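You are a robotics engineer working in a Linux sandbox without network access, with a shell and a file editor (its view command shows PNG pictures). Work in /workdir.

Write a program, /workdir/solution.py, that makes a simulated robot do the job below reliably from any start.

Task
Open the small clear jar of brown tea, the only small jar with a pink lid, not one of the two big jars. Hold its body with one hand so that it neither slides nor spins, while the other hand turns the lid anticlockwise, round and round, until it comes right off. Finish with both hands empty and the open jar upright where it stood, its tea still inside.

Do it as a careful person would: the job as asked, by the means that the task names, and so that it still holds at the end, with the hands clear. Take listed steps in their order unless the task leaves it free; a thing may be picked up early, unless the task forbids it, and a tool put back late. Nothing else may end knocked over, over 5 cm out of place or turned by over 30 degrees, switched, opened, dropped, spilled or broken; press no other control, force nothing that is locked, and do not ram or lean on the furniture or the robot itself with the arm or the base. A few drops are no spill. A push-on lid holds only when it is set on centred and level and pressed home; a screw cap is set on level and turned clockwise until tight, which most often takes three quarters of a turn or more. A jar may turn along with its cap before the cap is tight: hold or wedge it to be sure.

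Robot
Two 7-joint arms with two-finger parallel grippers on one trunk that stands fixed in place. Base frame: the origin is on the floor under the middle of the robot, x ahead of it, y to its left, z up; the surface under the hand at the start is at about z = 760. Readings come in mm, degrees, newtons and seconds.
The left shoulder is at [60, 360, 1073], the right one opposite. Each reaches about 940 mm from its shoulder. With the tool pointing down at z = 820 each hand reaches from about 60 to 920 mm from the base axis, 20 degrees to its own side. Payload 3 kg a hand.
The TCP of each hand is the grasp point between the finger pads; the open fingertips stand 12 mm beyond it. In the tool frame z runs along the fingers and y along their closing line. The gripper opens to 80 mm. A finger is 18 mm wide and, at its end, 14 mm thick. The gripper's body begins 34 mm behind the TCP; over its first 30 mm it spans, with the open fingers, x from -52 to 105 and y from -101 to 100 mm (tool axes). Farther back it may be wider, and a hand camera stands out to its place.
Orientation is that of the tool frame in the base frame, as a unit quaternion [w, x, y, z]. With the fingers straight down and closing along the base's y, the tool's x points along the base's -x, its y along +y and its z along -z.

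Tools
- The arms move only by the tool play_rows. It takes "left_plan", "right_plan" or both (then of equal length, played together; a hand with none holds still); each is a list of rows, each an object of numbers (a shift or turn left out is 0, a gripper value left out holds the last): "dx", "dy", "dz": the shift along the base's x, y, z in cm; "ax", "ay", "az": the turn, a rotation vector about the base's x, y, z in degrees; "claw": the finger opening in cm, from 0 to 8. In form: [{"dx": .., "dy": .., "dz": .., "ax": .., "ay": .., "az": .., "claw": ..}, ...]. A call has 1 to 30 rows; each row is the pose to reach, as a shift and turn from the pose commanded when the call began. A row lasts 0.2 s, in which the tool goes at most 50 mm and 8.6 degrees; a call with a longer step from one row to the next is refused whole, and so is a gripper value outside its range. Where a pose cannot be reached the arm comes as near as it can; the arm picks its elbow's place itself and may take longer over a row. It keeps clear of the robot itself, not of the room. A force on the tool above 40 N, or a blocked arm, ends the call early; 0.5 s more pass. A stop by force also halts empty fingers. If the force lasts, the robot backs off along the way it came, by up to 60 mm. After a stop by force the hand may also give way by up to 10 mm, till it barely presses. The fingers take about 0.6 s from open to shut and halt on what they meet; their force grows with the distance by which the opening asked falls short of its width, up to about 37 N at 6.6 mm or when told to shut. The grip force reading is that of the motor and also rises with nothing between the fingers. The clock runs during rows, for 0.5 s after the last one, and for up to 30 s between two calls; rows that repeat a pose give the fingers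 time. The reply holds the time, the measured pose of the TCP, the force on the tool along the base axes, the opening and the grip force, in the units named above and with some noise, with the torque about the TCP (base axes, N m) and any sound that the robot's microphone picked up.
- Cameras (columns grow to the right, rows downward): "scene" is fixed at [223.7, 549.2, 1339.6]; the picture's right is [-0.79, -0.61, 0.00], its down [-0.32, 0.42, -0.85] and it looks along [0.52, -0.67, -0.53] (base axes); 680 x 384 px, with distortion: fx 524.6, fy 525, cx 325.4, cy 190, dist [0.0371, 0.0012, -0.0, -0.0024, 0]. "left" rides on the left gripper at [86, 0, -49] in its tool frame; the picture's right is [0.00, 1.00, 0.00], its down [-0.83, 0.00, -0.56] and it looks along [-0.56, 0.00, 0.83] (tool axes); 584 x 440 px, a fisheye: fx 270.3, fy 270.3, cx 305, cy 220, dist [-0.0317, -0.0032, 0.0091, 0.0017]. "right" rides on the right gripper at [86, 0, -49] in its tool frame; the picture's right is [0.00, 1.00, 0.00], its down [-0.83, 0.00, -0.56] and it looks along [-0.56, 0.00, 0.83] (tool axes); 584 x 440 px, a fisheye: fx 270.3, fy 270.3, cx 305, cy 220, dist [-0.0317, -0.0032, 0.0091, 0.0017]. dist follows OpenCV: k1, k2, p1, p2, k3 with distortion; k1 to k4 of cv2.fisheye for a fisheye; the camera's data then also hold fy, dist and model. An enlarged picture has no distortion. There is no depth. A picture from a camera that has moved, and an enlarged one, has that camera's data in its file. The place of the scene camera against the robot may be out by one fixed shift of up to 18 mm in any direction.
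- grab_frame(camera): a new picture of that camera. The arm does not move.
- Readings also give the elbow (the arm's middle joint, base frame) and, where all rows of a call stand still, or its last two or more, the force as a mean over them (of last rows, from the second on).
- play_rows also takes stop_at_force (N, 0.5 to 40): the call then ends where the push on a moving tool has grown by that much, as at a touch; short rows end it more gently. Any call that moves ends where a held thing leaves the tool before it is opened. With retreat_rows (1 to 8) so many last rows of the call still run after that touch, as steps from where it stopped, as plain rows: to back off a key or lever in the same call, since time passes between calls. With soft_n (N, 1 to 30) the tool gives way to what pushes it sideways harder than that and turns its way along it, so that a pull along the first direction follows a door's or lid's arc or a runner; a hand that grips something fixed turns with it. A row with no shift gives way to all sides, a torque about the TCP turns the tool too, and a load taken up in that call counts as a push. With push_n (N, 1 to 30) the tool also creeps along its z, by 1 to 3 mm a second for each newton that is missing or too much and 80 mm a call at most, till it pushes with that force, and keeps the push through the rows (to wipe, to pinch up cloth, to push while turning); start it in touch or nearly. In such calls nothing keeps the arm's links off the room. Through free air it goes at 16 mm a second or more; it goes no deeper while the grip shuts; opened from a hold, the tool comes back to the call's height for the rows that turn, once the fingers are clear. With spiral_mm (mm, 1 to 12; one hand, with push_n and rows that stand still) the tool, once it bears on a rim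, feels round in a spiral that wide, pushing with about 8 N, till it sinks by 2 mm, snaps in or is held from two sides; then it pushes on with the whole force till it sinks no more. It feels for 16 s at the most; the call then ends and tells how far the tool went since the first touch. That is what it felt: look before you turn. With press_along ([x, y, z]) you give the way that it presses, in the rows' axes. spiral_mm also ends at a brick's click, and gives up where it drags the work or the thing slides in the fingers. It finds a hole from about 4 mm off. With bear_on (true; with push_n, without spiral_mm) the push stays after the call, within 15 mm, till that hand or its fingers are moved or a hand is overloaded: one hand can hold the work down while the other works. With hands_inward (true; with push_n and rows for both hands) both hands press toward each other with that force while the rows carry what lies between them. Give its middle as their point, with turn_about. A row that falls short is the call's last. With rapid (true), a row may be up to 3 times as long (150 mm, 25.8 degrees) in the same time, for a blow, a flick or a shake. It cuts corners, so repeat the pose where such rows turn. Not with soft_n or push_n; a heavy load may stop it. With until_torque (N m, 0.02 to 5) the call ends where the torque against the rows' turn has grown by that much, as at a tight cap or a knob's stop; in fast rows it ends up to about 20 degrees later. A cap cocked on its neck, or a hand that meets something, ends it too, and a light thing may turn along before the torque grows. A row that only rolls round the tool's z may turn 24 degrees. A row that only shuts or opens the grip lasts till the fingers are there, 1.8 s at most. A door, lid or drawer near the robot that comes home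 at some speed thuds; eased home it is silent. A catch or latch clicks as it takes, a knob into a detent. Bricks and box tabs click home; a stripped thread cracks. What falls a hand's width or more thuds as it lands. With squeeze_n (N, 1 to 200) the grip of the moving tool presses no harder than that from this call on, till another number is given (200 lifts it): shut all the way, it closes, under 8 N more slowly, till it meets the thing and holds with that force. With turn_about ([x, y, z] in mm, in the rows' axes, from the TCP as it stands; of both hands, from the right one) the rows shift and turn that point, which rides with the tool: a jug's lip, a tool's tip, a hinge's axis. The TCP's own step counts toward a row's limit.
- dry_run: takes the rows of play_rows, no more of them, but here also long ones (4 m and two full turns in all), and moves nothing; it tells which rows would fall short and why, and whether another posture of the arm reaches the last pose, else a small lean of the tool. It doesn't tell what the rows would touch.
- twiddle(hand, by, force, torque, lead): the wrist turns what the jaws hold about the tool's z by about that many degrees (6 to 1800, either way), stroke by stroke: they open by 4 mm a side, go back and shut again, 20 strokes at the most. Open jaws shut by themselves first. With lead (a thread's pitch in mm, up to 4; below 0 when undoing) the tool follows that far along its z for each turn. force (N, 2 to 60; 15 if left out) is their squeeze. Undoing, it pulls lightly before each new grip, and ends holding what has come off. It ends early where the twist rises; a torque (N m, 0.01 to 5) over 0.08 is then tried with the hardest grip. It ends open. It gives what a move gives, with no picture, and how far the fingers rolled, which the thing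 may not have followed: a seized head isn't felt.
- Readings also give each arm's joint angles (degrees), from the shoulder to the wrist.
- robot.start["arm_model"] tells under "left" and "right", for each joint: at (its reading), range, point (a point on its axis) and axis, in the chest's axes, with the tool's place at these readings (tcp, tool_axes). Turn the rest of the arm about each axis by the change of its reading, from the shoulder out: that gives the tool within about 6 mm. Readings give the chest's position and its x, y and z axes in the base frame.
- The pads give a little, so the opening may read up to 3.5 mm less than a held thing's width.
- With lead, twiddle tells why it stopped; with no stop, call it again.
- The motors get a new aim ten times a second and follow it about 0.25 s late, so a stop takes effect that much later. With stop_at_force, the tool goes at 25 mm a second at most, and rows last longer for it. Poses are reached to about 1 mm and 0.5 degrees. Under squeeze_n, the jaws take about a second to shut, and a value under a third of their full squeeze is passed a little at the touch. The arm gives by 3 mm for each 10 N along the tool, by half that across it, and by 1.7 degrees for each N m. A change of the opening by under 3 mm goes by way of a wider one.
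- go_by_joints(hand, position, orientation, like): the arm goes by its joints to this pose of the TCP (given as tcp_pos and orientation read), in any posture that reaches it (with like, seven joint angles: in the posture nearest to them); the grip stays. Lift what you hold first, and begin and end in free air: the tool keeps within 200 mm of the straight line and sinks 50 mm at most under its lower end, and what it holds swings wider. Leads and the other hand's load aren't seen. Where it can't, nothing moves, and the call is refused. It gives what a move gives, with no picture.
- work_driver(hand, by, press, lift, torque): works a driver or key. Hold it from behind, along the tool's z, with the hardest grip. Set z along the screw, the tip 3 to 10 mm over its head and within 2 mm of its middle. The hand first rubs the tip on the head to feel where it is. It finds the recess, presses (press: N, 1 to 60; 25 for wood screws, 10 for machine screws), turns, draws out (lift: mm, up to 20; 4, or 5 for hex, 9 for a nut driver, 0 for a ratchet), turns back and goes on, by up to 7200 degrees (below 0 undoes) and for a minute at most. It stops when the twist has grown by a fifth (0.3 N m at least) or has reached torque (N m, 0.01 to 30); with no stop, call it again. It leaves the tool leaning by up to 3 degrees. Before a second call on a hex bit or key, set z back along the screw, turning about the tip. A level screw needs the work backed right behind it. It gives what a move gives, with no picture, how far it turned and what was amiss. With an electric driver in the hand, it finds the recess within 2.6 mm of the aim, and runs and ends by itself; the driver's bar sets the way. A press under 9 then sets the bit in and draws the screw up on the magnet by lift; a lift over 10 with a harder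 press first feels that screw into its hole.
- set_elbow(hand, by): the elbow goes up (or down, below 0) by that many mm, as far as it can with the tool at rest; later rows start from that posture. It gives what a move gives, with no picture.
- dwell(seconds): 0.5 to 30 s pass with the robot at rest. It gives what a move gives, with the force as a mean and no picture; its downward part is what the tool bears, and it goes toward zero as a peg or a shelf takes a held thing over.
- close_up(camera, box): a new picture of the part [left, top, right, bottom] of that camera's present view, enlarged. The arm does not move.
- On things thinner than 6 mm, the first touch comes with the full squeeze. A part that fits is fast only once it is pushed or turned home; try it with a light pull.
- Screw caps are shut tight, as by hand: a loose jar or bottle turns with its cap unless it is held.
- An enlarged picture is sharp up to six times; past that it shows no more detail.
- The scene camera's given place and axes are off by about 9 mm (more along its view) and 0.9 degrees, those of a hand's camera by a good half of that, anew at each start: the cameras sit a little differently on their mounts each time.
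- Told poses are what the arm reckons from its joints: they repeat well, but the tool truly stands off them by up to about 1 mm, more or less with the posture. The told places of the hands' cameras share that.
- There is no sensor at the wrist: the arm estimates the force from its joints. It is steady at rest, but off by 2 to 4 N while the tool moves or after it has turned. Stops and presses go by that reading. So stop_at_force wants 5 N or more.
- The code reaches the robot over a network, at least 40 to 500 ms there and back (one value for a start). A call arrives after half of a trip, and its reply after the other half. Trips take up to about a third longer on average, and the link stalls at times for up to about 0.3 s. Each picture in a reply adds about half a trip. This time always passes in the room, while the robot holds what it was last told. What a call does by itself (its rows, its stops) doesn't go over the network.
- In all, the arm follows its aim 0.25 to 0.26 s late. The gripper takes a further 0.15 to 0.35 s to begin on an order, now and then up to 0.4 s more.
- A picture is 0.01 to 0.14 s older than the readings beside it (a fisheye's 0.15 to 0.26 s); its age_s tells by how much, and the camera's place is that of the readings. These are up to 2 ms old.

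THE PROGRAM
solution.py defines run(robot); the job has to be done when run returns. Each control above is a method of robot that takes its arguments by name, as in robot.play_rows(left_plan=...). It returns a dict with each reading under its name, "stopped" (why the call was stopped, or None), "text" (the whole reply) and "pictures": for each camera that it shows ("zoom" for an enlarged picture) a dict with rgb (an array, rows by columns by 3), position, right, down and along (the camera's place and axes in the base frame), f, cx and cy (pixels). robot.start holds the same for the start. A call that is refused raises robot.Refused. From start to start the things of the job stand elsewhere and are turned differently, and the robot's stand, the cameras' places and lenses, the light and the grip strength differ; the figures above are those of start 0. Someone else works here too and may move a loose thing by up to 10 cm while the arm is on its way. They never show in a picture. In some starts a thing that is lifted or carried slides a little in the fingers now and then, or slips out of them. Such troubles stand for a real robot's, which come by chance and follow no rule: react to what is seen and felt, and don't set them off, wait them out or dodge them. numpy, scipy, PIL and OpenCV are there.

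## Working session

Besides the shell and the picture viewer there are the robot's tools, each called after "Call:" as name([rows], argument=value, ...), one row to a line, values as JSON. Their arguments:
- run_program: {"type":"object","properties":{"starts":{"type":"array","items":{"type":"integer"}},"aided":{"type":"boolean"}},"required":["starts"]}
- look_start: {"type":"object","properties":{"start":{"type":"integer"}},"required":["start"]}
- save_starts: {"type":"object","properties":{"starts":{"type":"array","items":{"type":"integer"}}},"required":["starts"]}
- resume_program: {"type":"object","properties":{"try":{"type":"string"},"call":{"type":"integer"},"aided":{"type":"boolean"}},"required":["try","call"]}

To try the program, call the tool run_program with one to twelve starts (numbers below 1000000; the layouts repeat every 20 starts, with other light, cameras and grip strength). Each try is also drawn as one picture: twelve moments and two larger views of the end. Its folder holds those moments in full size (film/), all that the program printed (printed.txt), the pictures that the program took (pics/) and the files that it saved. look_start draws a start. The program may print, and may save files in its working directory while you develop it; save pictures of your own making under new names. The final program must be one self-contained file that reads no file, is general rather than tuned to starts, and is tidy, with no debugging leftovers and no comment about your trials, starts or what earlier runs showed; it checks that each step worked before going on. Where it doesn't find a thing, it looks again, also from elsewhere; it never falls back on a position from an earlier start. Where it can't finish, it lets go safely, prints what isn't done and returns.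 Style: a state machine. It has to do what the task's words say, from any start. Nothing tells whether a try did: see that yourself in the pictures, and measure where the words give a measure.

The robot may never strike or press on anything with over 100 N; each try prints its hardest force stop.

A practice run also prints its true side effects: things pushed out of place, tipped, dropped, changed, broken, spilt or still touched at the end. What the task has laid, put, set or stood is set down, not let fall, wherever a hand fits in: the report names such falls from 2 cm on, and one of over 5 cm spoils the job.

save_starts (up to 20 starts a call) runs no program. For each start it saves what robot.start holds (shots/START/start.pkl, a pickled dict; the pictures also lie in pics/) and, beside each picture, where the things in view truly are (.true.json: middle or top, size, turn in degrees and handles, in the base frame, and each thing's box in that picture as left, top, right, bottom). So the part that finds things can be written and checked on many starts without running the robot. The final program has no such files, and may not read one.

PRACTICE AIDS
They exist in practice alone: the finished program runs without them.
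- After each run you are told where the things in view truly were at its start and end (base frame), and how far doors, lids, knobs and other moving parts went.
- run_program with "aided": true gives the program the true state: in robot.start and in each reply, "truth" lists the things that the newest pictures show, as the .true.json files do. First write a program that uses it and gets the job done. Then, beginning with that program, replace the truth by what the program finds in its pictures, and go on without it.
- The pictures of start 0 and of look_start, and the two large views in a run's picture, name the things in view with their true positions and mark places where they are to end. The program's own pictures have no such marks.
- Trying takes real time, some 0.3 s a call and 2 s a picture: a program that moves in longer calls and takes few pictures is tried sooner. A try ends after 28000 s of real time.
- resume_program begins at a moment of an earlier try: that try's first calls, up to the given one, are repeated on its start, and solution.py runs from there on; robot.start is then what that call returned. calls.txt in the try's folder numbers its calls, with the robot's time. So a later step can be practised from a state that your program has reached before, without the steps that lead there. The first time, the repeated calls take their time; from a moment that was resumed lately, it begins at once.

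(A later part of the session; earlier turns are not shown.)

View /workdir/runs/007_start0/film.png

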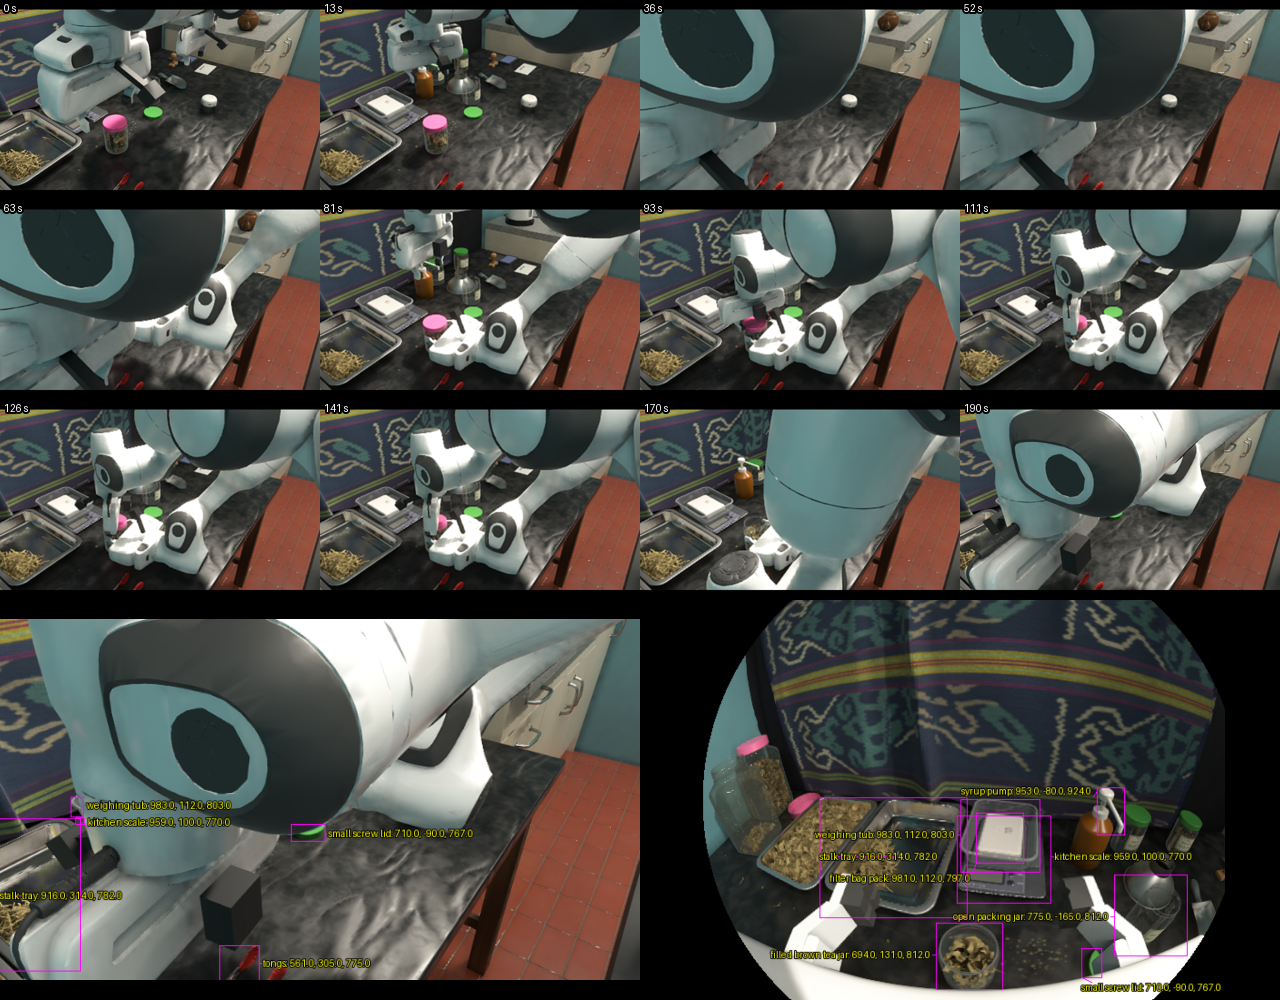

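```bash
cd /workdir/runs/007_start0; ls . pics | tr '\n' ' '; wc -l /workdir/dev/p*.py; sed -n '/== hold/,$p' trace.txt | sed -E 's/ \[[^]]*\]$//; s/, /,/g' | cut -c1-230
```

```text
.: calls.txt film film.png log.json pics printed.txt solution.py trace.txt  pics: 000_left.json 000_left.png 000_right.json 000_right.png 000_scene.json 000_scene.png 006_left.json 006_left.png 007_right.json 007_right.png 011_left.json 011_left.png 013_left.json 013_left.png 016_left.json 016_left.png 018_left.json 018_left.png 022_right.json 022_right.png 025_right.json 025_right.png 028_right.json 028_right.png 030_right.json 030_right.png 038_right.json 038_right.png 041_right.json 041_right.png 043_right.json 043_right.png 046_right.json 046_right.png 052_left.json 052_left.png 104_right.json 104_right.png 105_left.json 105_left.png    46 /workdir/dev/p0_head.py
  201 /workdir/dev/p1_motion.py
  166 /workdir/dev/p2_vision.py
  208 /workdir/dev/p3_plan.py
  314 /workdir/dev/p4_job.py
  935 total
== hold
36 76.7 play_rows {'right_plan': (2,{'claw': 0.0})} 
       l [399.7,480.1,1100.1] [1.2,-0.7,0.1] [0.01,0.07,0.03] 80.0 0.0
       r [687.3,129.3,833.1] [-0.9,-0.1,0.8] [0.04,0.04,-0.02] 73.2 37.0
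== reach
37 80.7 go_by_joints {'hand': 'left'} 
       l [694.5,130.3,1049.8] [2.3,0.3,0.2] [0.94,0.17,0.52] 80.0 0.1
       r [687.3,129.3,833.1] [-0.2,-0.4,0.6] [-0.13,0.1,0.05] 73.2 36.8
38 87.3 play_rows {'left_plan': (6,{'dz': -14.0}),'stop_at_force': 12.0} 
       l [694.7,131.1,910.2] [-0.6,0.7,1.2] [-0.07,0.05,0.09] 80.0 0.0
       r [687.3,129.3,833.1] [-0.2,-0.5,1.3] [-0.16,-0.05,0.11] 73.2 36.9
39 None grab_frame {'camera': 'left'} 
40 89.6 play_rows {'left_plan': (2,{'dx': -0.14,'dy': -0.08,'dz': -2.5}),'stop_at_force': 12.0} 
       l [693.4,129.7,885.1] [0.2,0.0,-0.1] [-0.02,0.07,-0.01] 80.0 0.2
       r [687.2,129.3,833.1] [-0.4,-0.3,1.4] [-0.16,0.04,0.04] 73.2 36.8
41 91.3 play_rows {'left_plan': (2,{'dz': -1.9}),'stop_at_force': 12.0} 
       l [693.5,129.8,866.1] [-0.3,-0.8,-1.0] [0.02,-0.16,-0.04] 80.0 0.1
       r [687.3,129.4,833.1] [-0.1,-0.4,1.2] [-0.12,0.07,0.1] 73.2 36.9
== unscrew
42 93.1 play_rows {'left_plan': (5,{'az': -30.0})} 
       l [693.3,129.7,866.0] [0.4,-0.7,-1.9] [-0.01,-0.05,-0.04] 80.0 0.1
       r [687.3,129.4,833.1] [0.0,-0.1,1.0] [-0.12,0.08,0.03] 73.2 37.1
43 95.2 play_rows {'left_plan': (2,{'claw': 0.0})} 
       l [693.4,130.2,866.1] [1.4,0.3,-1.4] [-0.02,-0.06,-0.13] 72.8 36.9
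       r [687.1,129.2,833.1] [-0.6,-0.8,0.7] [-0.02,0.08,0.05] 73.2 36.5
44 98.8 play_rows {'left_plan': (14,{'dz': 0.07,'az': 60.0})} 
       l [693.6,129.9,866.6] [0.7,0.6,-0.2] [-0.15,-0.07,-0.19] 72.8 37.0
       r [687.2,129.2,833.1] [-0.1,0.3,0.5] [-0.21,0.02,0.06] 73.2 36.6
45 100.6 play_rows {'left_plan': (5,{'dz': 0.3})} 
       l [693.1,130.3,867.8] [3.1,1.2,-5.0] [-0.13,-0.09,-0.14] 72.8 36.5
       r [686.6,129.6,834.4] [-2.5,-0.4,3.6] [-0.15,0.03,-0.12] 73.2 36.8
46 101.7 play_rows {'left_plan': (2,{'dz': -0.3})} 
       l [693.4,130.3,866.6] [1.5,0.7,-1.8] [-0.13,0.01,-0.03] 72.8 36.5
       r [686.8,129.2,833.0] [-0.9,0.1,0.5] [-0.11,0.03,-0.09] 73.2 36.7
47 103.1 play_rows {'left_plan': (2,{'claw': 8.0})} 
       l [693.4,130.3,866.7] [0.6,0.6,-0.8] [-0.09,0.03,-0.04] 80.0 0.2
       r [687.1,129.2,832.9] [-0.3,-0.4,0.4] [-0.17,0.06,-0.14] 73.2 36.9
48 105.6 play_rows {'left_plan': (9,{'az': -60.0})} 
       l [693.5,130.1,866.7] [-0.1,-0.5,-1.0] [0.1,-0.12,-0.09] 80.0 0.1
       r [687.0,129.2,832.9] [0.1,-0.5,0.2] [-0.09,0.05,-0.22] 73.2 37.3
49 107.7 play_rows {'left_plan': (2,{'claw': 0.0})} 
       l [693.5,130.3,866.6] [-0.5,-0.2,-1.0] [0.01,-0.17,-0.05] 73.0 36.7
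       r [687.1,129.1,832.9] [0.1,-1.2,-0.2] [-0.05,0.08,-0.24] 73.2 36.7
50 111.2 play_rows {'left_plan': (14,{'dz': 0.07,'az': 60.0})} 
       l [693.4,130.2,867.2] [0.9,-0.4,-1.4] [0.02,-0.05,-0.22] 72.9 36.9
       r [687.0,129.2,832.9] [-0.6,0.0,0.1] [0.02,0.13,-0.08] 73.2 36.9
51 113.0 play_rows {'left_plan': (5,{'dz': 0.3})} 
       l [693.7,130.5,868.8] [1.4,-1.0,-5.6] [0.13,-0.09,-0.15] 72.9 36.7
       r [687.3,129.7,834.8] [-1.4,0.1,3.3] [0.03,0.16,-0.05] 73.2 36.5
52 114.1 play_rows {'left_plan': (2,{'dz': -0.3})} 
       l [693.4,129.8,867.3] [0.8,-0.7,-2.5] [0.14,-0.08,-0.16] 72.9 37.1
       r [687.3,129.3,833.0] [-0.8,-0.3,1.4] [0.01,0.24,-0.04] 73.2 36.8
53 115.7 play_rows {'left_plan': (2,{'claw': 8.0})} 
       l [693.4,129.8,867.3] [0.4,-1.2,-1.6] [0.03,-0.09,-0.06] 80.0 0.0
       r [687.3,129.5,833.0] [-0.5,1.0,0.6] [0.01,0.22,-0.11] 73.2 37.4
54 118.2 play_rows {'left_plan': (9,{'az': -60.0})} 
       l [693.6,130.0,867.4] [-0.9,-0.8,-1.8] [0.01,-0.29,-0.03] 80.0 0.1
       r [687.4,129.4,833.0] [-0.7,0.7,0.0] [0.03,0.15,-0.04] 73.2 37.1
55 120.3 play_rows {'left_plan': (2,{'claw': 0.0})} 
       l [693.6,130.2,867.3] [-0.8,-0.5,-1.2] [0.0,-0.36,-0.05] 72.8 37.0
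       r [687.4,129.4,833.0] [-1.0,0.3,-0.1] [0.01,0.13,-0.05] 73.2 36.4
56 123.9 play_rows {'left_plan': (14,{'dz': 0.07,'az': 60.0})} 
       l [693.5,130.1,868.0] [1.7,1.6,-1.6] [-0.12,-0.18,-0.06] 72.8 36.5
       r [687.2,129.2,833.1] [-2.2,-1.9,0.4] [-0.05,0.12,0.18] 73.2 36.4
57 125.7 play_rows {'left_plan': (5,{'dz': 0.3})} 
       l [693.8,130.4,869.9] [0.4,1.0,-5.8] [-0.17,-0.19,-0.11] 72.8 36.9
       r [687.1,129.8,834.7] [-1.0,-1.7,4.0] [0.01,0.2,0.26] 73.2 36.3
58 126.8 play_rows {'left_plan': (2,{'dz': -0.3})} 
       l [693.5,129.8,867.9] [1.5,0.7,-2.7] [0.06,-0.21,-0.18] 72.8 36.1
       r [686.9,129.4,833.2] [-1.6,-1.4,0.2] [-0.29,0.13,0.11] 73.2 36.5
59 128.4 play_rows {'left_plan': (2,{'claw': 8.0})} 
       l [693.5,129.8,868.0] [0.5,0.7,-1.0] [-0.08,-0.03,-0.09] 80.0 0.1
       r [687.1,129.5,833.0] [-0.8,-0.6,0.4] [-0.43,0.17,0.03] 73.2 37.2
60 130.9 play_rows {'left_plan': (9,{'az': -60.0})} 
       l [693.2,129.6,868.1] [0.9,-0.4,-0.9] [-0.09,0.06,-0.11] 80.0 0.1
       r [687.1,129.6,833.0] [-1.0,-0.5,0.1] [-0.36,0.09,-0.03] 73.2 36.7
61 133.2 play_rows {'left_plan': (2,{'claw': 0.0})} 
       l [693.4,130.1,868.1] [0.9,0.4,-0.7] [-0.08,0.06,-0.11] 73.0 36.4
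       r [687.1,129.4,833.0] [-1.1,-1.0,0.6] [-0.31,0.13,-0.1] 73.2 36.2
62 136.8 play_rows {'left_plan': (14,{'dz': 0.07,'az': 60.0})} 
       l [693.3,130.1,868.9] [0.3,0.1,-1.0] [-0.03,-0.15,-0.06] 73.0 37.1
       r [687.0,129.6,833.0] [-0.5,0.3,-0.2] [-0.18,0.03,0.04] 73.2 36.6
63 138.5 play_rows {'left_plan': (5,{'dz': 0.3})} 
       l [693.6,130.3,870.2] [0.9,-0.2,-4.3] [-0.06,-0.2,0.03] 73.0 36.2
       r [687.1,129.5,834.4] [-1.6,0.0,2.1] [-0.17,-0.04,0.05] 73.2 37.0
64 139.7 play_rows {'left_plan': (2,{'dz': -0.3})} 
       l [693.6,130.0,868.9] [-0.3,-0.3,-0.9] [0.02,-0.06,0.04] 73.0 36.6
       r [687.4,129.4,833.2] [-0.5,0.3,0.0] [-0.17,-0.05,0.03] 73.2 36.6
65 141.2 play_rows {'left_plan': (2,{'claw': 8.0})} 
       l [693.6,130.0,868.9] [0.5,0.0,-0.8] [0.02,-0.09,0.04] 80.0 0.0
       r [687.3,129.4,833.2] [-0.6,0.0,-0.8] [-0.17,0.07,-0.01] 73.2 36.9
66 143.8 play_rows {'left_plan': (9,{'az': -60.0})} 
       l [693.0,130.4,868.7] [1.2,0.5,-2.1] [-0.11,-0.03,-0.06] 80.0 0.0
       r [687.3,129.5,833.2] [-0.2,-0.3,-1.1] [-0.04,0.06,0.14] 73.2 36.5
67 145.8 play_rows {'left_plan': (2,{'claw': 0.0})} 
       l [693.1,130.5,868.8] [1.0,0.7,-1.8] [-0.13,-0.02,-0.04] 72.8 36.5
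       r [687.3,129.4,833.2] [-0.4,-0.7,-1.0] [-0.01,0.07,0.08] 73.2 37.4
68 149.4 play_rows {'left_plan': (14,{'dz': 0.07,'az': 60.0})} 
       l [693.1,129.7,869.2] [0.2,-1.0,-1.0] [0.06,-0.15,0.06] 72.8 36.9
       r [687.3,129.5,833.2] [-0.9,-0.4,-1.8] [0.0,0.0,-0.01] 73.2 37.0
69 151.1 play_rows {'left_plan': (5,{'dz': 0.3})} 
       l [692.8,129.8,872.2] [1.0,-0.7,-1.1] [0.0,-0.1,-0.08] 72.8 36.4
       r [687.3,129.5,833.2] [-1.0,-0.6,-1.8] [0.01,-0.02,0.02] 73.2 37.1
== lift
70 155.3 play_rows {'left_plan': (17,{'dz': 3.77}),'stop_at_force': 7.0} 
       l [693.1,129.8,910.4] [-0.6,0.6,-1.8] [0.04,0.02,0.05] 72.8 36.6
       r [687.3,129.5,833.2] [-0.9,-0.3,-1.8] [-0.09,-0.03,0.05] 73.2 37.1
71 157.0 play_rows {'left_plan': (5,{'dx': 2.46,'dy': 0.43,'az': -30.0})} 
       l [717.8,134.9,909.8] [-0.5,0.9,-0.3] [-0.13,0.02,-0.05] 72.8 36.5
       r [687.3,129.5,833.3] [-0.8,0.0,-1.6] [-0.02,-0.02,-0.01] 73.2 37.2
== lay
72 161.2 play_rows {'left_plan': (17,{'dx': -5.46,'dy': 30.99})} 
       l [663.5,444.2,909.8] [-1.0,-0.1,0.1] [-0.04,-0.02,-0.08] 72.8 36.9
       r [687.3,129.6,833.2] [-0.7,-0.8,-0.7] [-0.14,0.09,0.17] 73.2 37.0
73 164.5 play_rows {'left_plan': (13,{'dx': -22.06,'dy': -3.89})} 
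       l [443.0,405.1,910.4] [-0.5,-0.2,0.0] [0.1,0.02,-0.02] 72.8 36.3
       r [687.3,129.3,833.2] [-1.0,-0.8,0.3] [-0.12,0.19,0.15] 73.2 36.7
74 170.3 play_rows {'left_plan': (14,{'dz': -12.05}),'stop_at_force': 7.0} 
       l [442.6,405.2,789.8] [0.0,0.4,1.0] [-0.07,-0.03,-0.01] 72.8 36.1
       r [687.3,129.4,833.2] [-0.2,0.0,0.3] [-0.13,0.3,0.14] 73.2 36.9
75 174.0 play_rows {'left_plan': (17,{'dz': -2.3}),'stop_at_force': 7.0} STOP stopped in row 15 (left hand): the force on the tool changed by as much as was asked; the commanded pose now lies on the row's line,as far along as the 
       l [442.3,405.3,772.5] [-0.5,-0.2,-0.6] [-0.06,-0.11,-0.02] 72.8 36.3
       r [687.3,129.3,833.2] [-0.8,1.0,0.6] [-0.13,0.28,0.04] 73.2 36.7
   TEXT time_s: 174.0 | left joints allow a turn about the tool's z of: [80.0,-350.0] | stopped in row 15 (left hand): the force on the tool changed by as much as was asked; the commanded pose now lies on the row's line,as far alo
== find_lid
76 175.6 play_rows {'left_plan': (2,{'claw': 8.0})} 
       l [442.3,405.4,772.5] [-0.4,0.0,-1.0] [-0.08,-0.05,-0.03] 80.0 0.1
       r [687.3,129.4,833.2] [-0.7,1.0,0.5] [-0.12,0.27,0.04] 73.2 36.7
77 178.5 play_rows {'left_plan': (11,{'dz': 5.75})} 
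       l [442.7,405.2,830.3] [-0.5,0.8,-2.0] [-0.19,-0.06,-0.06] 80.0 0.0
       r [687.3,129.4,833.2] [-0.7,0.2,1.2] [-0.19,0.22,0.04] 73.2 36.7
78 181.9 play_rows {'left_plan': (13,{'dz': 22.0})} 
       l [442.7,405.7,1050.1] [0.3,0.0,-1.2] [-0.09,0.05,0.02] 80.0 0.0
       r [687.3,129.3,833.2] [-0.4,0.3,1.8] [-0.17,0.41,0.11] 73.2 36.7
79 None grab_frame {'camera': 'right'} 
80 None grab_frame {'camera': 'left'} 
== release
81 184.2 play_rows {'right_plan': (2,{'claw': 8.0})} 
       l [442.7,405.7,1050.0] [0.2,0.1,-1.5] [-0.01,0.03,0.05] 80.0 0.1
       r [687.3,129.4,833.3] [-0.4,0.1,1.9] [-0.16,0.42,0.11] 80.0 0.0
82 187.1 play_rows {'right_plan': (11,{'dx': -5.66,'dy': -1.0})} 
       l [442.7,405.7,1050.0] [-0.8,0.4,-1.1] [-0.1,-0.05,0.01] 80.0 0.0
       r [630.7,119.3,832.9] [-0.4,-0.5,-0.7] [-0.04,0.02,-0.11] 80.0 0.1
83 190.3 play_rows {'right_plan': (12,{'dz': 21.7})} 
       l [442.7,405.6,1050.0] [-0.2,-0.1,-1.3] [-0.09,-0.06,-0.02] 80.0 0.0
       r [630.3,119.2,1050.0] [0.2,-0.7,0.5] [0.04,0.23,0.14] 80.0 0.1
```

Call:
run_program(starts=[1,2,3,4,5,6,7,8,9,10])

```text
start 1: the program ran to its end; ended at 181 s after 83 calls; force stops 0; side effects: none; picture: runs/008_start1/film.png
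truly, at the start (base frame, mm): filled brown tea jar middle [425.0, -150.0, 812.0], turned 19.0 degrees; small screw lid middle [425.0, -150.0, 860.0], turned 19.0 degrees; dial middle [500.0, -300.0, 808.0], turned to 0.0 degrees (shut 0.0, open 355.0); kitchen timer middle [500.0, -300.0, 777.0], turned -90.0 degrees; small screw lid middle [660.0, -140.0, 767.0], turned -90.0 degrees; open packing jar middle [725.0, -215.0, 812.0], turned -75.0 degrees; syrup pump middle [903.0, -130.0, 924.0], slid to -0.0 (shut 0.0, open 13.0); tongs middle [511.0, 255.0, 775.0], turned -90.0 degrees; tea scoop middle [745.0, -400.0, 777.0], turned -8.0 degrees
truly, at the end (base frame, mm): filled brown tea jar middle [386.0, -146.0, 812.0], turned 36.0 degrees; small screw lid middle [570.0, 0.0, 767.0], turned -75.0 degrees; dial middle [500.0, -300.0, 808.0], turned to 0.0 degrees (shut 0.0, open 355.0); small screw lid middle [660.0, -140.0, 767.0], turned -90.0 degrees; kitchen timer middle [500.0, -300.0, 777.0], turned -90.0 degrees; open packing jar middle [725.0, -215.0, 812.0], turned -75.0 degrees; scale tare button middle [821.0, 36.0, 777.0], slid to -0.0 (shut 0.0, open 2.0); syrup pump middle [903.0, -130.0, 924.0], slid to -0.0 (shut 0.0, open 13.0); tongs middle [511.0, 255.0, 775.0], turned -90.0 degrees; scale power button middle [843.0, 36.0, 777.0], slid to -0.0 (shut 0.0, open 2.0); stalk end middle [652.0, 298.0, 761.0], turned 60.0 degrees; syrup bottle middle [920.0, -130.0, 826.0], turned -90.0 degrees; filter bag pack middle [931.0, 62.0, 797.0]; kitchen scale middle [909.0, 50.0, 770.0], turned -90.0 degrees; weighing tub middle [933.0, 62.0, 803.0], turned -92.0 degrees
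truly, parts that move: dial turns from 0 (shut) to 355 (open) degrees: 0 at the start, 0 to 0 on the way, 0 at the end; syrup pump slides from 0 (shut) to 13 (open) mm: -0 at the start, -0 to -0 on the way, -0 at the end; scale tare button slides from 0 (shut) to 2 (open) mm: -0 at the start, -0 to -0 on the way, -0 at the end; scale power button slides from 0 (shut) to 2 (open) mm: -0 at the start, -0 to -0 on the way, -0 at the end
[ 425.6 -150.2  866.9] left 0.0 [570.6  -0.2]
The jar is open and its lid lies on the table.

start 2: the program ran to its end; ended at 183 s after 83 calls; force stops 0; side effects: none; picture: runs/008_start2/film.png
truly, at the start (base frame, mm): filled brown tea jar middle [738.0, 42.0, 812.0], turned 121.0 degrees; dial middle [600.0, -250.0, 808.0], turned to 0.0 degrees (shut 0.0, open 355.0); kitchen timer middle [600.0, -250.0, 777.0], turned -90.0 degrees; tongs middle [611.0, 305.0, 775.0], turned -90.0 degrees; open packing jar middle [825.0, -165.0, 812.0], turned -75.0 degrees; small screw lid middle [760.0, -90.0, 767.0], turned -90.0 degrees; small screw lid middle [738.0, 42.0, 860.0], turned 121.0 degrees; tea scoop middle [845.0, -350.0, 777.0], turned -8.0 degrees
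truly, at the end (base frame, mm): filled brown tea jar middle [738.0, 42.0, 812.0], turned 121.0 degrees; small screw lid middle [688.0, 383.0, 767.0], turned 31.0 degrees; tongs middle [611.0, 305.0, 775.0], turned -90.0 degrees; small screw lid middle [760.0, -90.0, 767.0], turned -90.0 degrees; stalk end middle [739.0, 541.0, 761.0], turned -55.0 degrees; open packing jar middle [825.0, -165.0, 812.0], turned -75.0 degrees; syrup pump middle [1003.0, -80.0, 924.0], slid to -0.0 (shut 0.0, open 13.0); scale tare button middle [921.0, 85.0, 777.0], slid to -0.0 (shut 0.0, open 2.0); dial middle [600.0, -250.0, 808.0], turned to 0.0 degrees (shut 0.0, open 355.0); leaf crumb middle [758.0, 620.0, 761.0], turned 10.0 degrees; scale power button middle [943.0, 85.0, 777.0], slid to -0.0 (shut 0.0, open 2.0); stalk tray middle [966.0, 314.0, 782.0], turned -90.0 degrees; kitchen timer middle [600.0, -250.0, 777.0], turned -90.0 degrees; herb tray middle [941.0, 544.0, 782.0], turned -90.0 degrees; syrup bottle middle [1020.0, -80.0, 826.0], turned -90.0 degrees; stalk end middle [740.0, 714.0, 761.0], turned 10.0 degrees
truly, parts that move: dial turns from 0 (shut) to 355 (open) degrees: 0 at the start, 0 to 0 on the way, 0 at the end; scale tare button slides from 0 (shut) to 2 (open) mm: -0 at the start, -0 to -0 on the way, -0 at the end; syrup pump slides from 0 (shut) to 13 (open) mm: -0 at the start, -0 to -0 on the way, -0 at the end; scale power button slides from 0 (shut) to 2 (open) mm: -0 at the start, -0 to -0 on the way, -0 at the end
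[738.1  41.6 866.9] right 10.0 [688.1 383.1]
The jar is open and its lid lies on the table.

start 3: the program ran to its end; ended at 173 s after 83 calls; force stops 0; side effects: none; picture: runs/008_start3/film.png
truly, at the start (base frame, mm): filled brown tea jar middle [552.0, -40.0, 812.0], turned 16.0 degrees; dial middle [550.0, -200.0, 808.0], turned to 0.0 degrees (shut 0.0, open 355.0); small screw lid middle [552.0, -40.0, 860.0], turned 16.0 degrees; kitchen timer middle [550.0, -200.0, 777.0], turned -90.0 degrees; tongs middle [561.0, 355.0, 775.0], turned -90.0 degrees; scale tare button middle [871.0, 136.0, 777.0], slid to -0.0 (shut 0.0, open 2.0); scale power button middle [893.0, 136.0, 777.0], slid to -0.0 (shut 0.0, open 2.0); small screw lid middle [710.0, -40.0, 767.0], turned -90.0 degrees; tea scoop middle [795.0, -300.0, 777.0], turned -8.0 degrees; syrup pump middle [953.0, -30.0, 924.0], slid to -0.0 (shut 0.0, open 13.0); open packing jar middle [775.0, -115.0, 812.0], turned -75.0 degrees; filter bag pack middle [981.0, 162.0, 797.0]; stalk tray middle [916.0, 365.0, 782.0], turned -90.0 degrees; weighing tub middle [983.0, 162.0, 803.0], turned -92.0 degrees; kitchen scale middle [959.0, 150.0, 770.0], turned -90.0 degrees; batch card middle [735.0, -550.0, 761.0], turned -87.0 degrees
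truly, at the end (base frame, mm): filled brown tea jar middle [552.0, -41.0, 812.0], turned 15.0 degrees; small screw lid middle [516.0, -384.0, 767.0], turned -82.0 degrees; dial middle [550.0, -200.0, 808.0], turned to 0.0 degrees (shut 0.0, open 355.0); kitchen timer middle [550.0, -200.0, 777.0], turned -90.0 degrees; small screw lid middle [710.0, -40.0, 767.0], turned -90.0 degrees; open packing jar middle [775.0, -115.0, 812.0], turned -75.0 degrees; batch card middle [735.0, -550.0, 761.0], turned -87.0 degrees; tea scoop middle [795.0, -300.0, 777.0], turned -8.0 degrees
truly, parts that move: dial turns from 0 (shut) to 355 (open) degrees: 0 at the start, 0 to 0 on the way, 0 at the end; scale tare button slides from 0 (shut) to 2 (open) mm: -0 at the start, -0 to -0 on the way, -0 at the end; scale power button slides from 0 (shut) to 2 (open) mm: -0 at the start, -0 to -0 on the way, -0 at the end; syrup pump slides from 0 (shut) to 13 (open) mm: -0 at the start, -0 to -0 on the way, -0 at the end
[551.7 -40.2 867.1] left -10.0 [ 516.5 -384.3]
The jar is open and its lid lies on the table.

start 4: the program ran to its end; ended at 182 s after 83 calls; force stops 0; side effects: none; picture: runs/008_start4/film.png
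truly, at the start (base frame, mm): filled brown tea jar middle [595.0, 13.0, 812.0], turned 104.0 degrees; tongs middle [611.0, 305.0, 775.0], turned -90.0 degrees; small screw lid middle [595.0, 13.0, 860.0], turned 104.0 degrees; dial middle [600.0, -250.0, 808.0], turned to 0.0 degrees (shut 0.0, open 355.0); kitchen timer middle [600.0, -250.0, 777.0], turned -90.0 degrees; open packing jar middle [825.0, -165.0, 812.0], turned -75.0 degrees; small screw lid middle [760.0, -90.0, 767.0], turned -90.0 degrees; stalk tray middle [966.0, 314.0, 782.0], turned -90.0 degrees
truly, at the end (base frame, mm): filled brown tea jar middle [595.0, 12.0, 812.0], turned 104.0 degrees; small screw lid middle [724.0, 72.0, 767.0], turned 14.0 degrees; small screw lid middle [760.0, -90.0, 767.0], turned -90.0 degrees; scale tare button middle [921.0, 85.0, 777.0], slid to -0.0 (shut 0.0, open 2.0); syrup pump middle [1003.0, -80.0, 924.0], slid to -0.0 (shut 0.0, open 13.0); scale power button middle [943.0, 85.0, 777.0], slid to -0.0 (shut 0.0, open 2.0); open packing jar middle [825.0, -165.0, 812.0], turned -75.0 degrees; dial middle [600.0, -250.0, 808.0], turned to 0.0 degrees (shut 0.0, open 355.0); tongs middle [611.0, 305.0, 775.0], turned -90.0 degrees; kitchen timer middle [600.0, -250.0, 777.0], turned -90.0 degrees; filter bag pack middle [1031.0, 112.0, 797.0]; weighing tub middle [1033.0, 112.0, 803.0], turned -92.0 degrees; kitchen scale middle [1009.0, 100.0, 770.0], turned -90.0 degrees; syrup bottle middle [1020.0, -80.0, 826.0], turned -90.0 degrees; stalk tray middle [966.0, 314.0, 782.0], turned -90.0 degrees
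truly, parts that move: dial turns from 0 (shut) to 355 (open) degrees: 0 at the start, 0 to 0 on the way, 0 at the end; syrup pump slides from 0 (shut) to 13 (open) mm: -0 at the start, -0 to -0 on the way, -0 at the end; scale tare button slides from 0 (shut) to 2 (open) mm: -0 at the start, -0 to -0 on the way, -0 at the end; scale power button slides from 0 (shut) to 2 (open) mm: -0 at the start, -0 to -0 on the way, -0 at the end
[594.6  12.9 866.9] right -0.0 [724.6  72.9]
The jar is open and its lid lies on the table.

start 5: the program ran to its end; ended at 194 s after 83 calls; force stops 0; side effects: none; picture: runs/008_start5/film.png
truly, at the start (base frame, mm): filled brown tea jar middle [388.0, -35.0, 812.0], turned -106.0 degrees; dial middle [500.0, -250.0, 808.0], turned to 0.0 degrees (shut 0.0, open 355.0); kitchen timer middle [500.0, -250.0, 777.0], turned -90.0 degrees; scale tare button middle [821.0, 86.0, 777.0], slid to -0.0 (shut 0.0, open 2.0); tongs middle [511.0, 305.0, 775.0], turned -90.0 degrees; small screw lid middle [388.0, -35.0, 860.0], turned -106.0 degrees; open packing jar middle [725.0, -165.0, 812.0], turned -75.0 degrees; small screw lid middle [660.0, -90.0, 767.0], turned -90.0 degrees; tea scoop middle [745.0, -350.0, 777.0], turned -8.0 degrees; syrup pump middle [903.0, -80.0, 924.0], slid to -0.0 (shut 0.0, open 13.0); filter bag pack middle [931.0, 112.0, 797.0]; weighing tub middle [933.0, 112.0, 803.0], turned -92.0 degrees; stalk tray middle [866.0, 315.0, 782.0], turned -90.0 degrees; kitchen scale middle [909.0, 100.0, 770.0], turned -90.0 degrees; wide funnel middle [840.0, -235.0, 798.0], turned -90.0 degrees; syrup bottle middle [920.0, -80.0, 826.0], turned -90.0 degrees
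truly, at the end (base frame, mm): filled brown tea jar middle [388.0, -35.0, 812.0], turned -106.0 degrees; small screw lid middle [534.0, 10.0, 767.0], turned 164.0 degrees; small screw lid middle [660.0, -90.0, 767.0], turned -90.0 degrees; dial middle [500.0, -250.0, 808.0], turned to 0.0 degrees (shut 0.0, open 355.0); open packing jar middle [725.0, -165.0, 812.0], turned -75.0 degrees; leaf crumb middle [700.0, 170.0, 761.0], turned -80.0 degrees; kitchen timer middle [500.0, -250.0, 777.0], turned -90.0 degrees; syrup pump middle [903.0, -80.0, 924.0], slid to -0.0 (shut 0.0, open 13.0); tongs middle [511.0, 305.0, 775.0], turned -90.0 degrees
truly, parts that move: dial turns from 0 (shut) to 355 (open) degrees: 0 at the start, 0 to 0 on the way, 0 at the end; scale tare button slides from 0 (shut) to 2 (open) mm: -0 at the start, -0 to -0 on the way, -0 at the end; syrup pump slides from 0 (shut) to 13 (open) mm: -0 at the start, -0 to -0 on the way, -0 at the end
[387.6 -35.  867. ] left 0.0 [532.6  10. ]
The jar is open and its lid lies on the table.

start 6: the program ran to its end; ended at 197 s after 83 calls; force stops 0; side effects: none; picture: runs/008_start6/film.png
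truly, at the start (base frame, mm): filled brown tea jar middle [509.0, -194.0, 812.0], turned -11.0 degrees; small screw lid middle [509.0, -194.0, 860.0], turned -11.0 degrees; tongs middle [611.0, 255.0, 775.0], turned -90.0 degrees; dial middle [600.0, -300.0, 808.0], turned to 0.0 degrees (shut 0.0, open 355.0); kitchen timer middle [600.0, -300.0, 777.0], turned -90.0 degrees; small screw lid middle [760.0, -140.0, 767.0], turned -90.0 degrees
truly, at the end (base frame, mm): filled brown tea jar middle [510.0, -194.0, 812.0], turned -10.0 degrees; small screw lid middle [666.0, -12.0, 767.0], turned -100.0 degrees; dial middle [600.0, -300.0, 808.0], turned to 0.0 degrees (shut 0.0, open 355.0); small screw lid middle [760.0, -140.0, 767.0], turned -90.0 degrees; kitchen timer middle [600.0, -300.0, 777.0], turned -90.0 degrees; open packing jar middle [825.0, -215.0, 812.0], turned -75.0 degrees; scale tare button middle [921.0, 36.0, 777.0], slid to -0.0 (shut 0.0, open 2.0); syrup pump middle [1003.0, -130.0, 924.0], slid to -0.0 (shut 0.0, open 13.0); scale power button middle [943.0, 36.0, 777.0], slid to -0.0 (shut 0.0, open 2.0); tongs middle [611.0, 255.0, 775.0], turned -90.0 degrees; syrup bottle middle [1020.0, -130.0, 826.0], turned -90.0 degrees
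truly, parts that move: dial turns from 0 (shut) to 355 (open) degrees: 0 at the start, 0 to 0 on the way, 0 at the end; syrup pump slides from 0 (shut) to 13 (open) mm: -0 at the start, -0 to -0 on the way, -0 at the end; scale tare button slides from 0 (shut) to 2 (open) mm: -0 at the start, -0 to -0 on the way, -0 at the end; scale power button slides from 0 (shut) to 2 (open) mm: -0 at the start, -0 to -0 on the way, -0 at the end
[ 509.3 -194.4  867. ] left -20.0 [666.1 -12. ]
The jar is open and its lid lies on the table.

start 7: the program ran to its end; ended at 173 s after 83 calls; force stops 0; side effects: none; picture: runs/008_start7/film.png
truly, at the start (base frame, mm): filled brown tea jar middle [498.0, 176.0, 812.0], turned -80.0 degrees; tongs middle [611.0, 305.0, 775.0], turned -90.0 degrees; small screw lid middle [498.0, 176.0, 860.0], turned -80.0 degrees; small screw lid middle [760.0, -90.0, 767.0], turned -90.0 degrees; dial middle [600.0, -250.0, 808.0], turned to 0.0 degrees (shut 0.0, open 355.0); kitchen timer middle [600.0, -250.0, 777.0], turned -90.0 degrees; open packing jar middle [825.0, -165.0, 812.0], turned -75.0 degrees
truly, at the end (base frame, mm): filled brown tea jar middle [498.0, 177.0, 812.0], turned -80.0 degrees; small screw lid middle [662.0, 82.0, 767.0], turned -170.0 degrees; leaf crumb middle [800.0, 170.0, 761.0], turned -80.0 degrees; small screw lid middle [760.0, -90.0, 767.0], turned -90.0 degrees; tongs middle [611.0, 305.0, 775.0], turned -90.0 degrees; scale tare button middle [921.0, 85.0, 777.0], slid to -0.0 (shut 0.0, open 2.0); open packing jar middle [825.0, -165.0, 812.0], turned -75.0 degrees; scale power button middle [943.0, 85.0, 777.0], slid to -0.0 (shut 0.0, open 2.0); syrup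 pump middle [1003.0, -80.0, 924.0], slid to -0.0 (shut 0.0, open 13.0); stalk end middle [752.0, 348.0, 761.0], turned 60.0 degrees; dial middle [600.0, -250.0, 808.0], turned to 0.0 degrees (shut 0.0, open 355.0); kitchen timer middle [600.0, -250.0, 777.0], turned -90.0 degrees; filter bag pack middle [1031.0, 112.0, 797.0]
truly, parts that move: dial turns from 0 (shut) to 355 (open) degrees: 0 at the start, 0 to 0 on the way, 0 at the end; scale tare button slides from 0 (shut) to 2 (open) mm: -0 at the start, -0 to -0 on the way, -0 at the end; syrup pump slides from 0 (shut) to 13 (open) mm: -0 at the start, -0 to -0 on the way, -0 at the end; scale power button slides from 0 (shut) to 2 (open) mm: -0 at the start, -0 to -0 on the way, -0 at the end
[498.2 176.6 866.9] right 10.0 [661.8  83.6]
The jar is open and its lid lies on the table.

start 8: the program ran to its end; ended at 190 s after 82 calls; force stops 0; side effects: none; picture: runs/008_start8/film.png
truly, at the start (base frame, mm): filled brown tea jar middle [669.0, 14.0, 812.0], turned -13.0 degrees; dial middle [550.0, -300.0, 808.0], turned to 0.0 degrees (shut 0.0, open 355.0); tongs middle [561.0, 255.0, 775.0], turned -90.0 degrees; kitchen timer middle [550.0, -300.0, 777.0], turned -90.0 degrees; open packing jar middle [775.0, -215.0, 812.0], turned -75.0 degrees; small screw lid middle [710.0, -140.0, 767.0], turned -90.0 degrees; small screw lid middle [669.0, 14.0, 860.0], turned -13.0 degrees; tea scoop middle [795.0, -400.0, 777.0], turned -8.0 degrees; wide funnel middle [890.0, -285.0, 798.0], turned -90.0 degrees; syrup pump middle [953.0, -130.0, 924.0], slid to -0.0 (shut 0.0, open 13.0); syrup bottle middle [970.0, -130.0, 826.0], turned -90.0 degrees; small screw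 lid middle [1015.0, -250.0, 860.0], turned -75.0 degrees; empty capped jar middle [1015.0, -250.0, 812.0], turned -75.0 degrees
truly, at the end (base frame, mm): filled brown tea jar middle [669.0, 14.0, 812.0], turned -13.0 degrees; dial middle [550.0, -300.0, 808.0], turned to 0.0 degrees (shut 0.0, open 355.0); small screw lid middle [664.0, -300.0, 767.0], turned -104.0 degrees; open packing jar middle [775.0, -215.0, 812.0], turned -75.0 degrees; kitchen timer middle [550.0, -300.0, 777.0], turned -90.0 degrees; tea scoop middle [795.0, -400.0, 777.0], turned -8.0 degrees; small screw lid middle [710.0, -140.0, 767.0], turned -90.0 degrees; wide funnel middle [890.0, -285.0, 798.0], turned -90.0 degrees; syrup pump middle [953.0, -130.0, 924.0], slid to -0.0 (shut 0.0, open 13.0); tongs middle [561.0, 255.0, 775.0], turned -90.0 degrees; scale tare button middle [871.0, 35.0, 777.0], slid to -0.0 (shut 0.0, open 2.0); scale power button middle [893.0, 35.0, 777.0], slid to -0.0 (shut 0.0, open 2.0); small screw lid middle [1015.0, -250.0, 860.0], turned -75.0 degrees; stalk end middle [702.0, 298.0, 761.0], turned 60.0 degrees; syrup bottle middle [970.0, -130.0, 826.0], turned -90.0 degrees; small screw lid middle [1015.0, -440.0, 860.0], turned -101.0 degrees
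truly, parts that move: dial turns from 0 (shut) to 355 (open) degrees: 0 at the start, 0 to 0 on the way, 0 at the end; syrup pump slides from 0 (shut) to 13 (open) mm: -0 at the start, -0 to -0 on the way, -0 at the end; scale tare button slides from 0 (shut) to 2 (open) mm: -0 at the start, -0 to -0 on the way, -0 at the end; scale power button slides from 0 (shut) to 2 (open) mm: -0 at the start, -0 to -0 on the way, -0 at the end
[669.3  13.8 866.8] left 0.0 [ 664.3 -301.2]
The jar is open and its lid lies on the table.

start 9: the program ran to its end; ended at 171 s after 83 calls; force stops 0; side effects: none; picture: runs/008_start9/film.png
truly, at the start (base frame, mm): filled brown tea jar middle [643.0, 222.0, 812.0], turned -117.0 degrees; small screw lid middle [643.0, 222.0, 860.0], turned -117.0 degrees; small screw lid middle [710.0, -90.0, 767.0], turned -90.0 degrees; tongs middle [561.0, 305.0, 775.0], turned -90.0 degrees; dial middle [550.0, -250.0, 808.0], turned to 0.0 degrees (shut 0.0, open 355.0); open packing jar middle [775.0, -165.0, 812.0], turned -75.0 degrees; kitchen timer middle [550.0, -250.0, 777.0], turned -90.0 degrees; syrup pump middle [953.0, -80.0, 924.0], slid to -0.0 (shut 0.0, open 13.0); scale tare button middle [871.0, 86.0, 777.0], slid to -0.0 (shut 0.0, open 2.0); stalk end middle [702.0, 348.0, 761.0], turned 60.0 degrees
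truly, at the end (base frame, mm): filled brown tea jar middle [642.0, 223.0, 812.0], turned -118.0 degrees; small screw lid middle [579.0, 529.0, 767.0], turned 152.0 degrees; tongs middle [561.0, 305.0, 775.0], turned -90.0 degrees; leaf crumb middle [708.0, 620.0, 761.0], turned 10.0 degrees; stalk end middle [702.0, 348.0, 761.0], turned 60.0 degrees; stalk end middle [690.0, 714.0, 761.0], turned 10.0 degrees; leaf crumb middle [745.0, 675.0, 761.0], turned -70.0 degrees; scale tare button middle [871.0, 86.0, 777.0], slid to -0.0 (shut 0.0, open 2.0); small screw lid middle [710.0, -90.0, 767.0], turned -90.0 degrees; leaf jar middle [838.0, 791.0, 886.0], turned -78.0 degrees; herb tray middle [891.0, 544.0, 782.0], turned -90.0 degrees; syrup pump middle [953.0, -80.0, 924.0], slid to -0.0 (shut 0.0, open 13.0); stalk tray middle [916.0, 315.0, 782.0], turned -90.0 degrees; open packing jar middle [775.0, -165.0, 812.0], turned -75.0 degrees; filter bag pack middle [981.0, 112.0, 797.0]; weighing tub middle [983.0, 112.0, 803.0], turned -92.0 degrees
truly, parts that move: dial turns from 0 (shut) to 355 (open) degrees: 0 at the start, 0 to 0 on the way, 0 at the end; syrup pump slides from 0 (shut) to 13 (open) mm: -0 at the start, -0 to -0 on the way, -0 at the end; scale tare button slides from 0 (shut) to 2 (open) mm: -0 at the start, -0 to -0 on the way, -0 at the end; scale power button slides from 0 (shut) to 2 (open) mm: -0 at the start, -0 to -0 on the way, -0 at the end
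[643.  222.1 866.9] right 70.0 [578.5 527.6]
The jar is open and its lid lies on the table.

start 10: the program ran to its end; ended at 175 s after 83 calls; force stops 0; side effects: none; picture: runs/008_start10/film.png
truly, at the start (base frame, mm): filled brown tea jar middle [747.0, 44.0, 812.0], turned 77.0 degrees; tongs middle [611.0, 255.0, 775.0], turned -90.0 degrees; dial middle [600.0, -300.0, 808.0], turned to 0.0 degrees (shut 0.0, open 355.0); kitchen timer middle [600.0, -300.0, 777.0], turned -90.0 degrees; small screw lid middle [747.0, 44.0, 860.0], turned 77.0 degrees; small screw lid middle [760.0, -140.0, 767.0], turned -90.0 degrees; open packing jar middle [825.0, -215.0, 812.0], turned -75.0 degrees; stalk tray middle [966.0, 265.0, 782.0], turned -90.0 degrees
truly, at the end (base frame, mm): filled brown tea jar middle [747.0, 43.0, 812.0], turned 77.0 degrees; small screw lid middle [681.0, 326.0, 767.0], turned -13.0 degrees; tongs middle [611.0, 255.0, 775.0], turned -90.0 degrees; small screw lid middle [760.0, -140.0, 767.0], turned -90.0 degrees; scale tare button middle [921.0, 36.0, 777.0], slid to -0.0 (shut 0.0, open 2.0); scale power button middle [943.0, 36.0, 777.0], slid to -0.0 (shut 0.0, open 2.0); open packing jar middle [825.0, -215.0, 812.0], turned -75.0 degrees; syrup pump middle [1003.0, -130.0, 924.0], slid to -0.0 (shut 0.0, open 13.0); stalk tray middle [966.0, 265.0, 782.0], turned -90.0 degrees; herb tray middle [941.0, 494.0, 782.0], turned -90.0 degrees; dial middle [600.0, -300.0, 808.0], turned to 0.0 degrees (shut 0.0, open 355.0); filter bag pack middle [1031.0, 62.0, 797.0]; weighing tub middle [1033.0, 62.0, 803.0], turned -92.0 degrees; kitchen scale middle [1009.0, 50.0, 770.0], turned -90.0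 degrees; stalk end middle [740.0, 664.0, 761.0], turned 10.0 degrees; syrup bottle middle [1020.0, -130.0, 826.0], turned -90.0 degrees
truly, parts that move: dial turns from 0 (shut) to 355 (open) degrees: 0 at the start, 0 to 0 on the way, 0 at the end; scale tare button slides from 0 (shut) to 2 (open) mm: -0 at the start, -0 to -0 on the way, -0 at the end; syrup pump slides from 0 (shut) to 13 (open) mm: -0 at the start, -0 to -0 on the way, -0 at the end; scale power button slides from 0 (shut) to 2 (open) mm: -0 at the start, -0 to -0 on the way, -0 at the end
[747.1  44.  866.8] right -0.0 [682.1 329. ]
The jar is open and its lid lies on the table.
```

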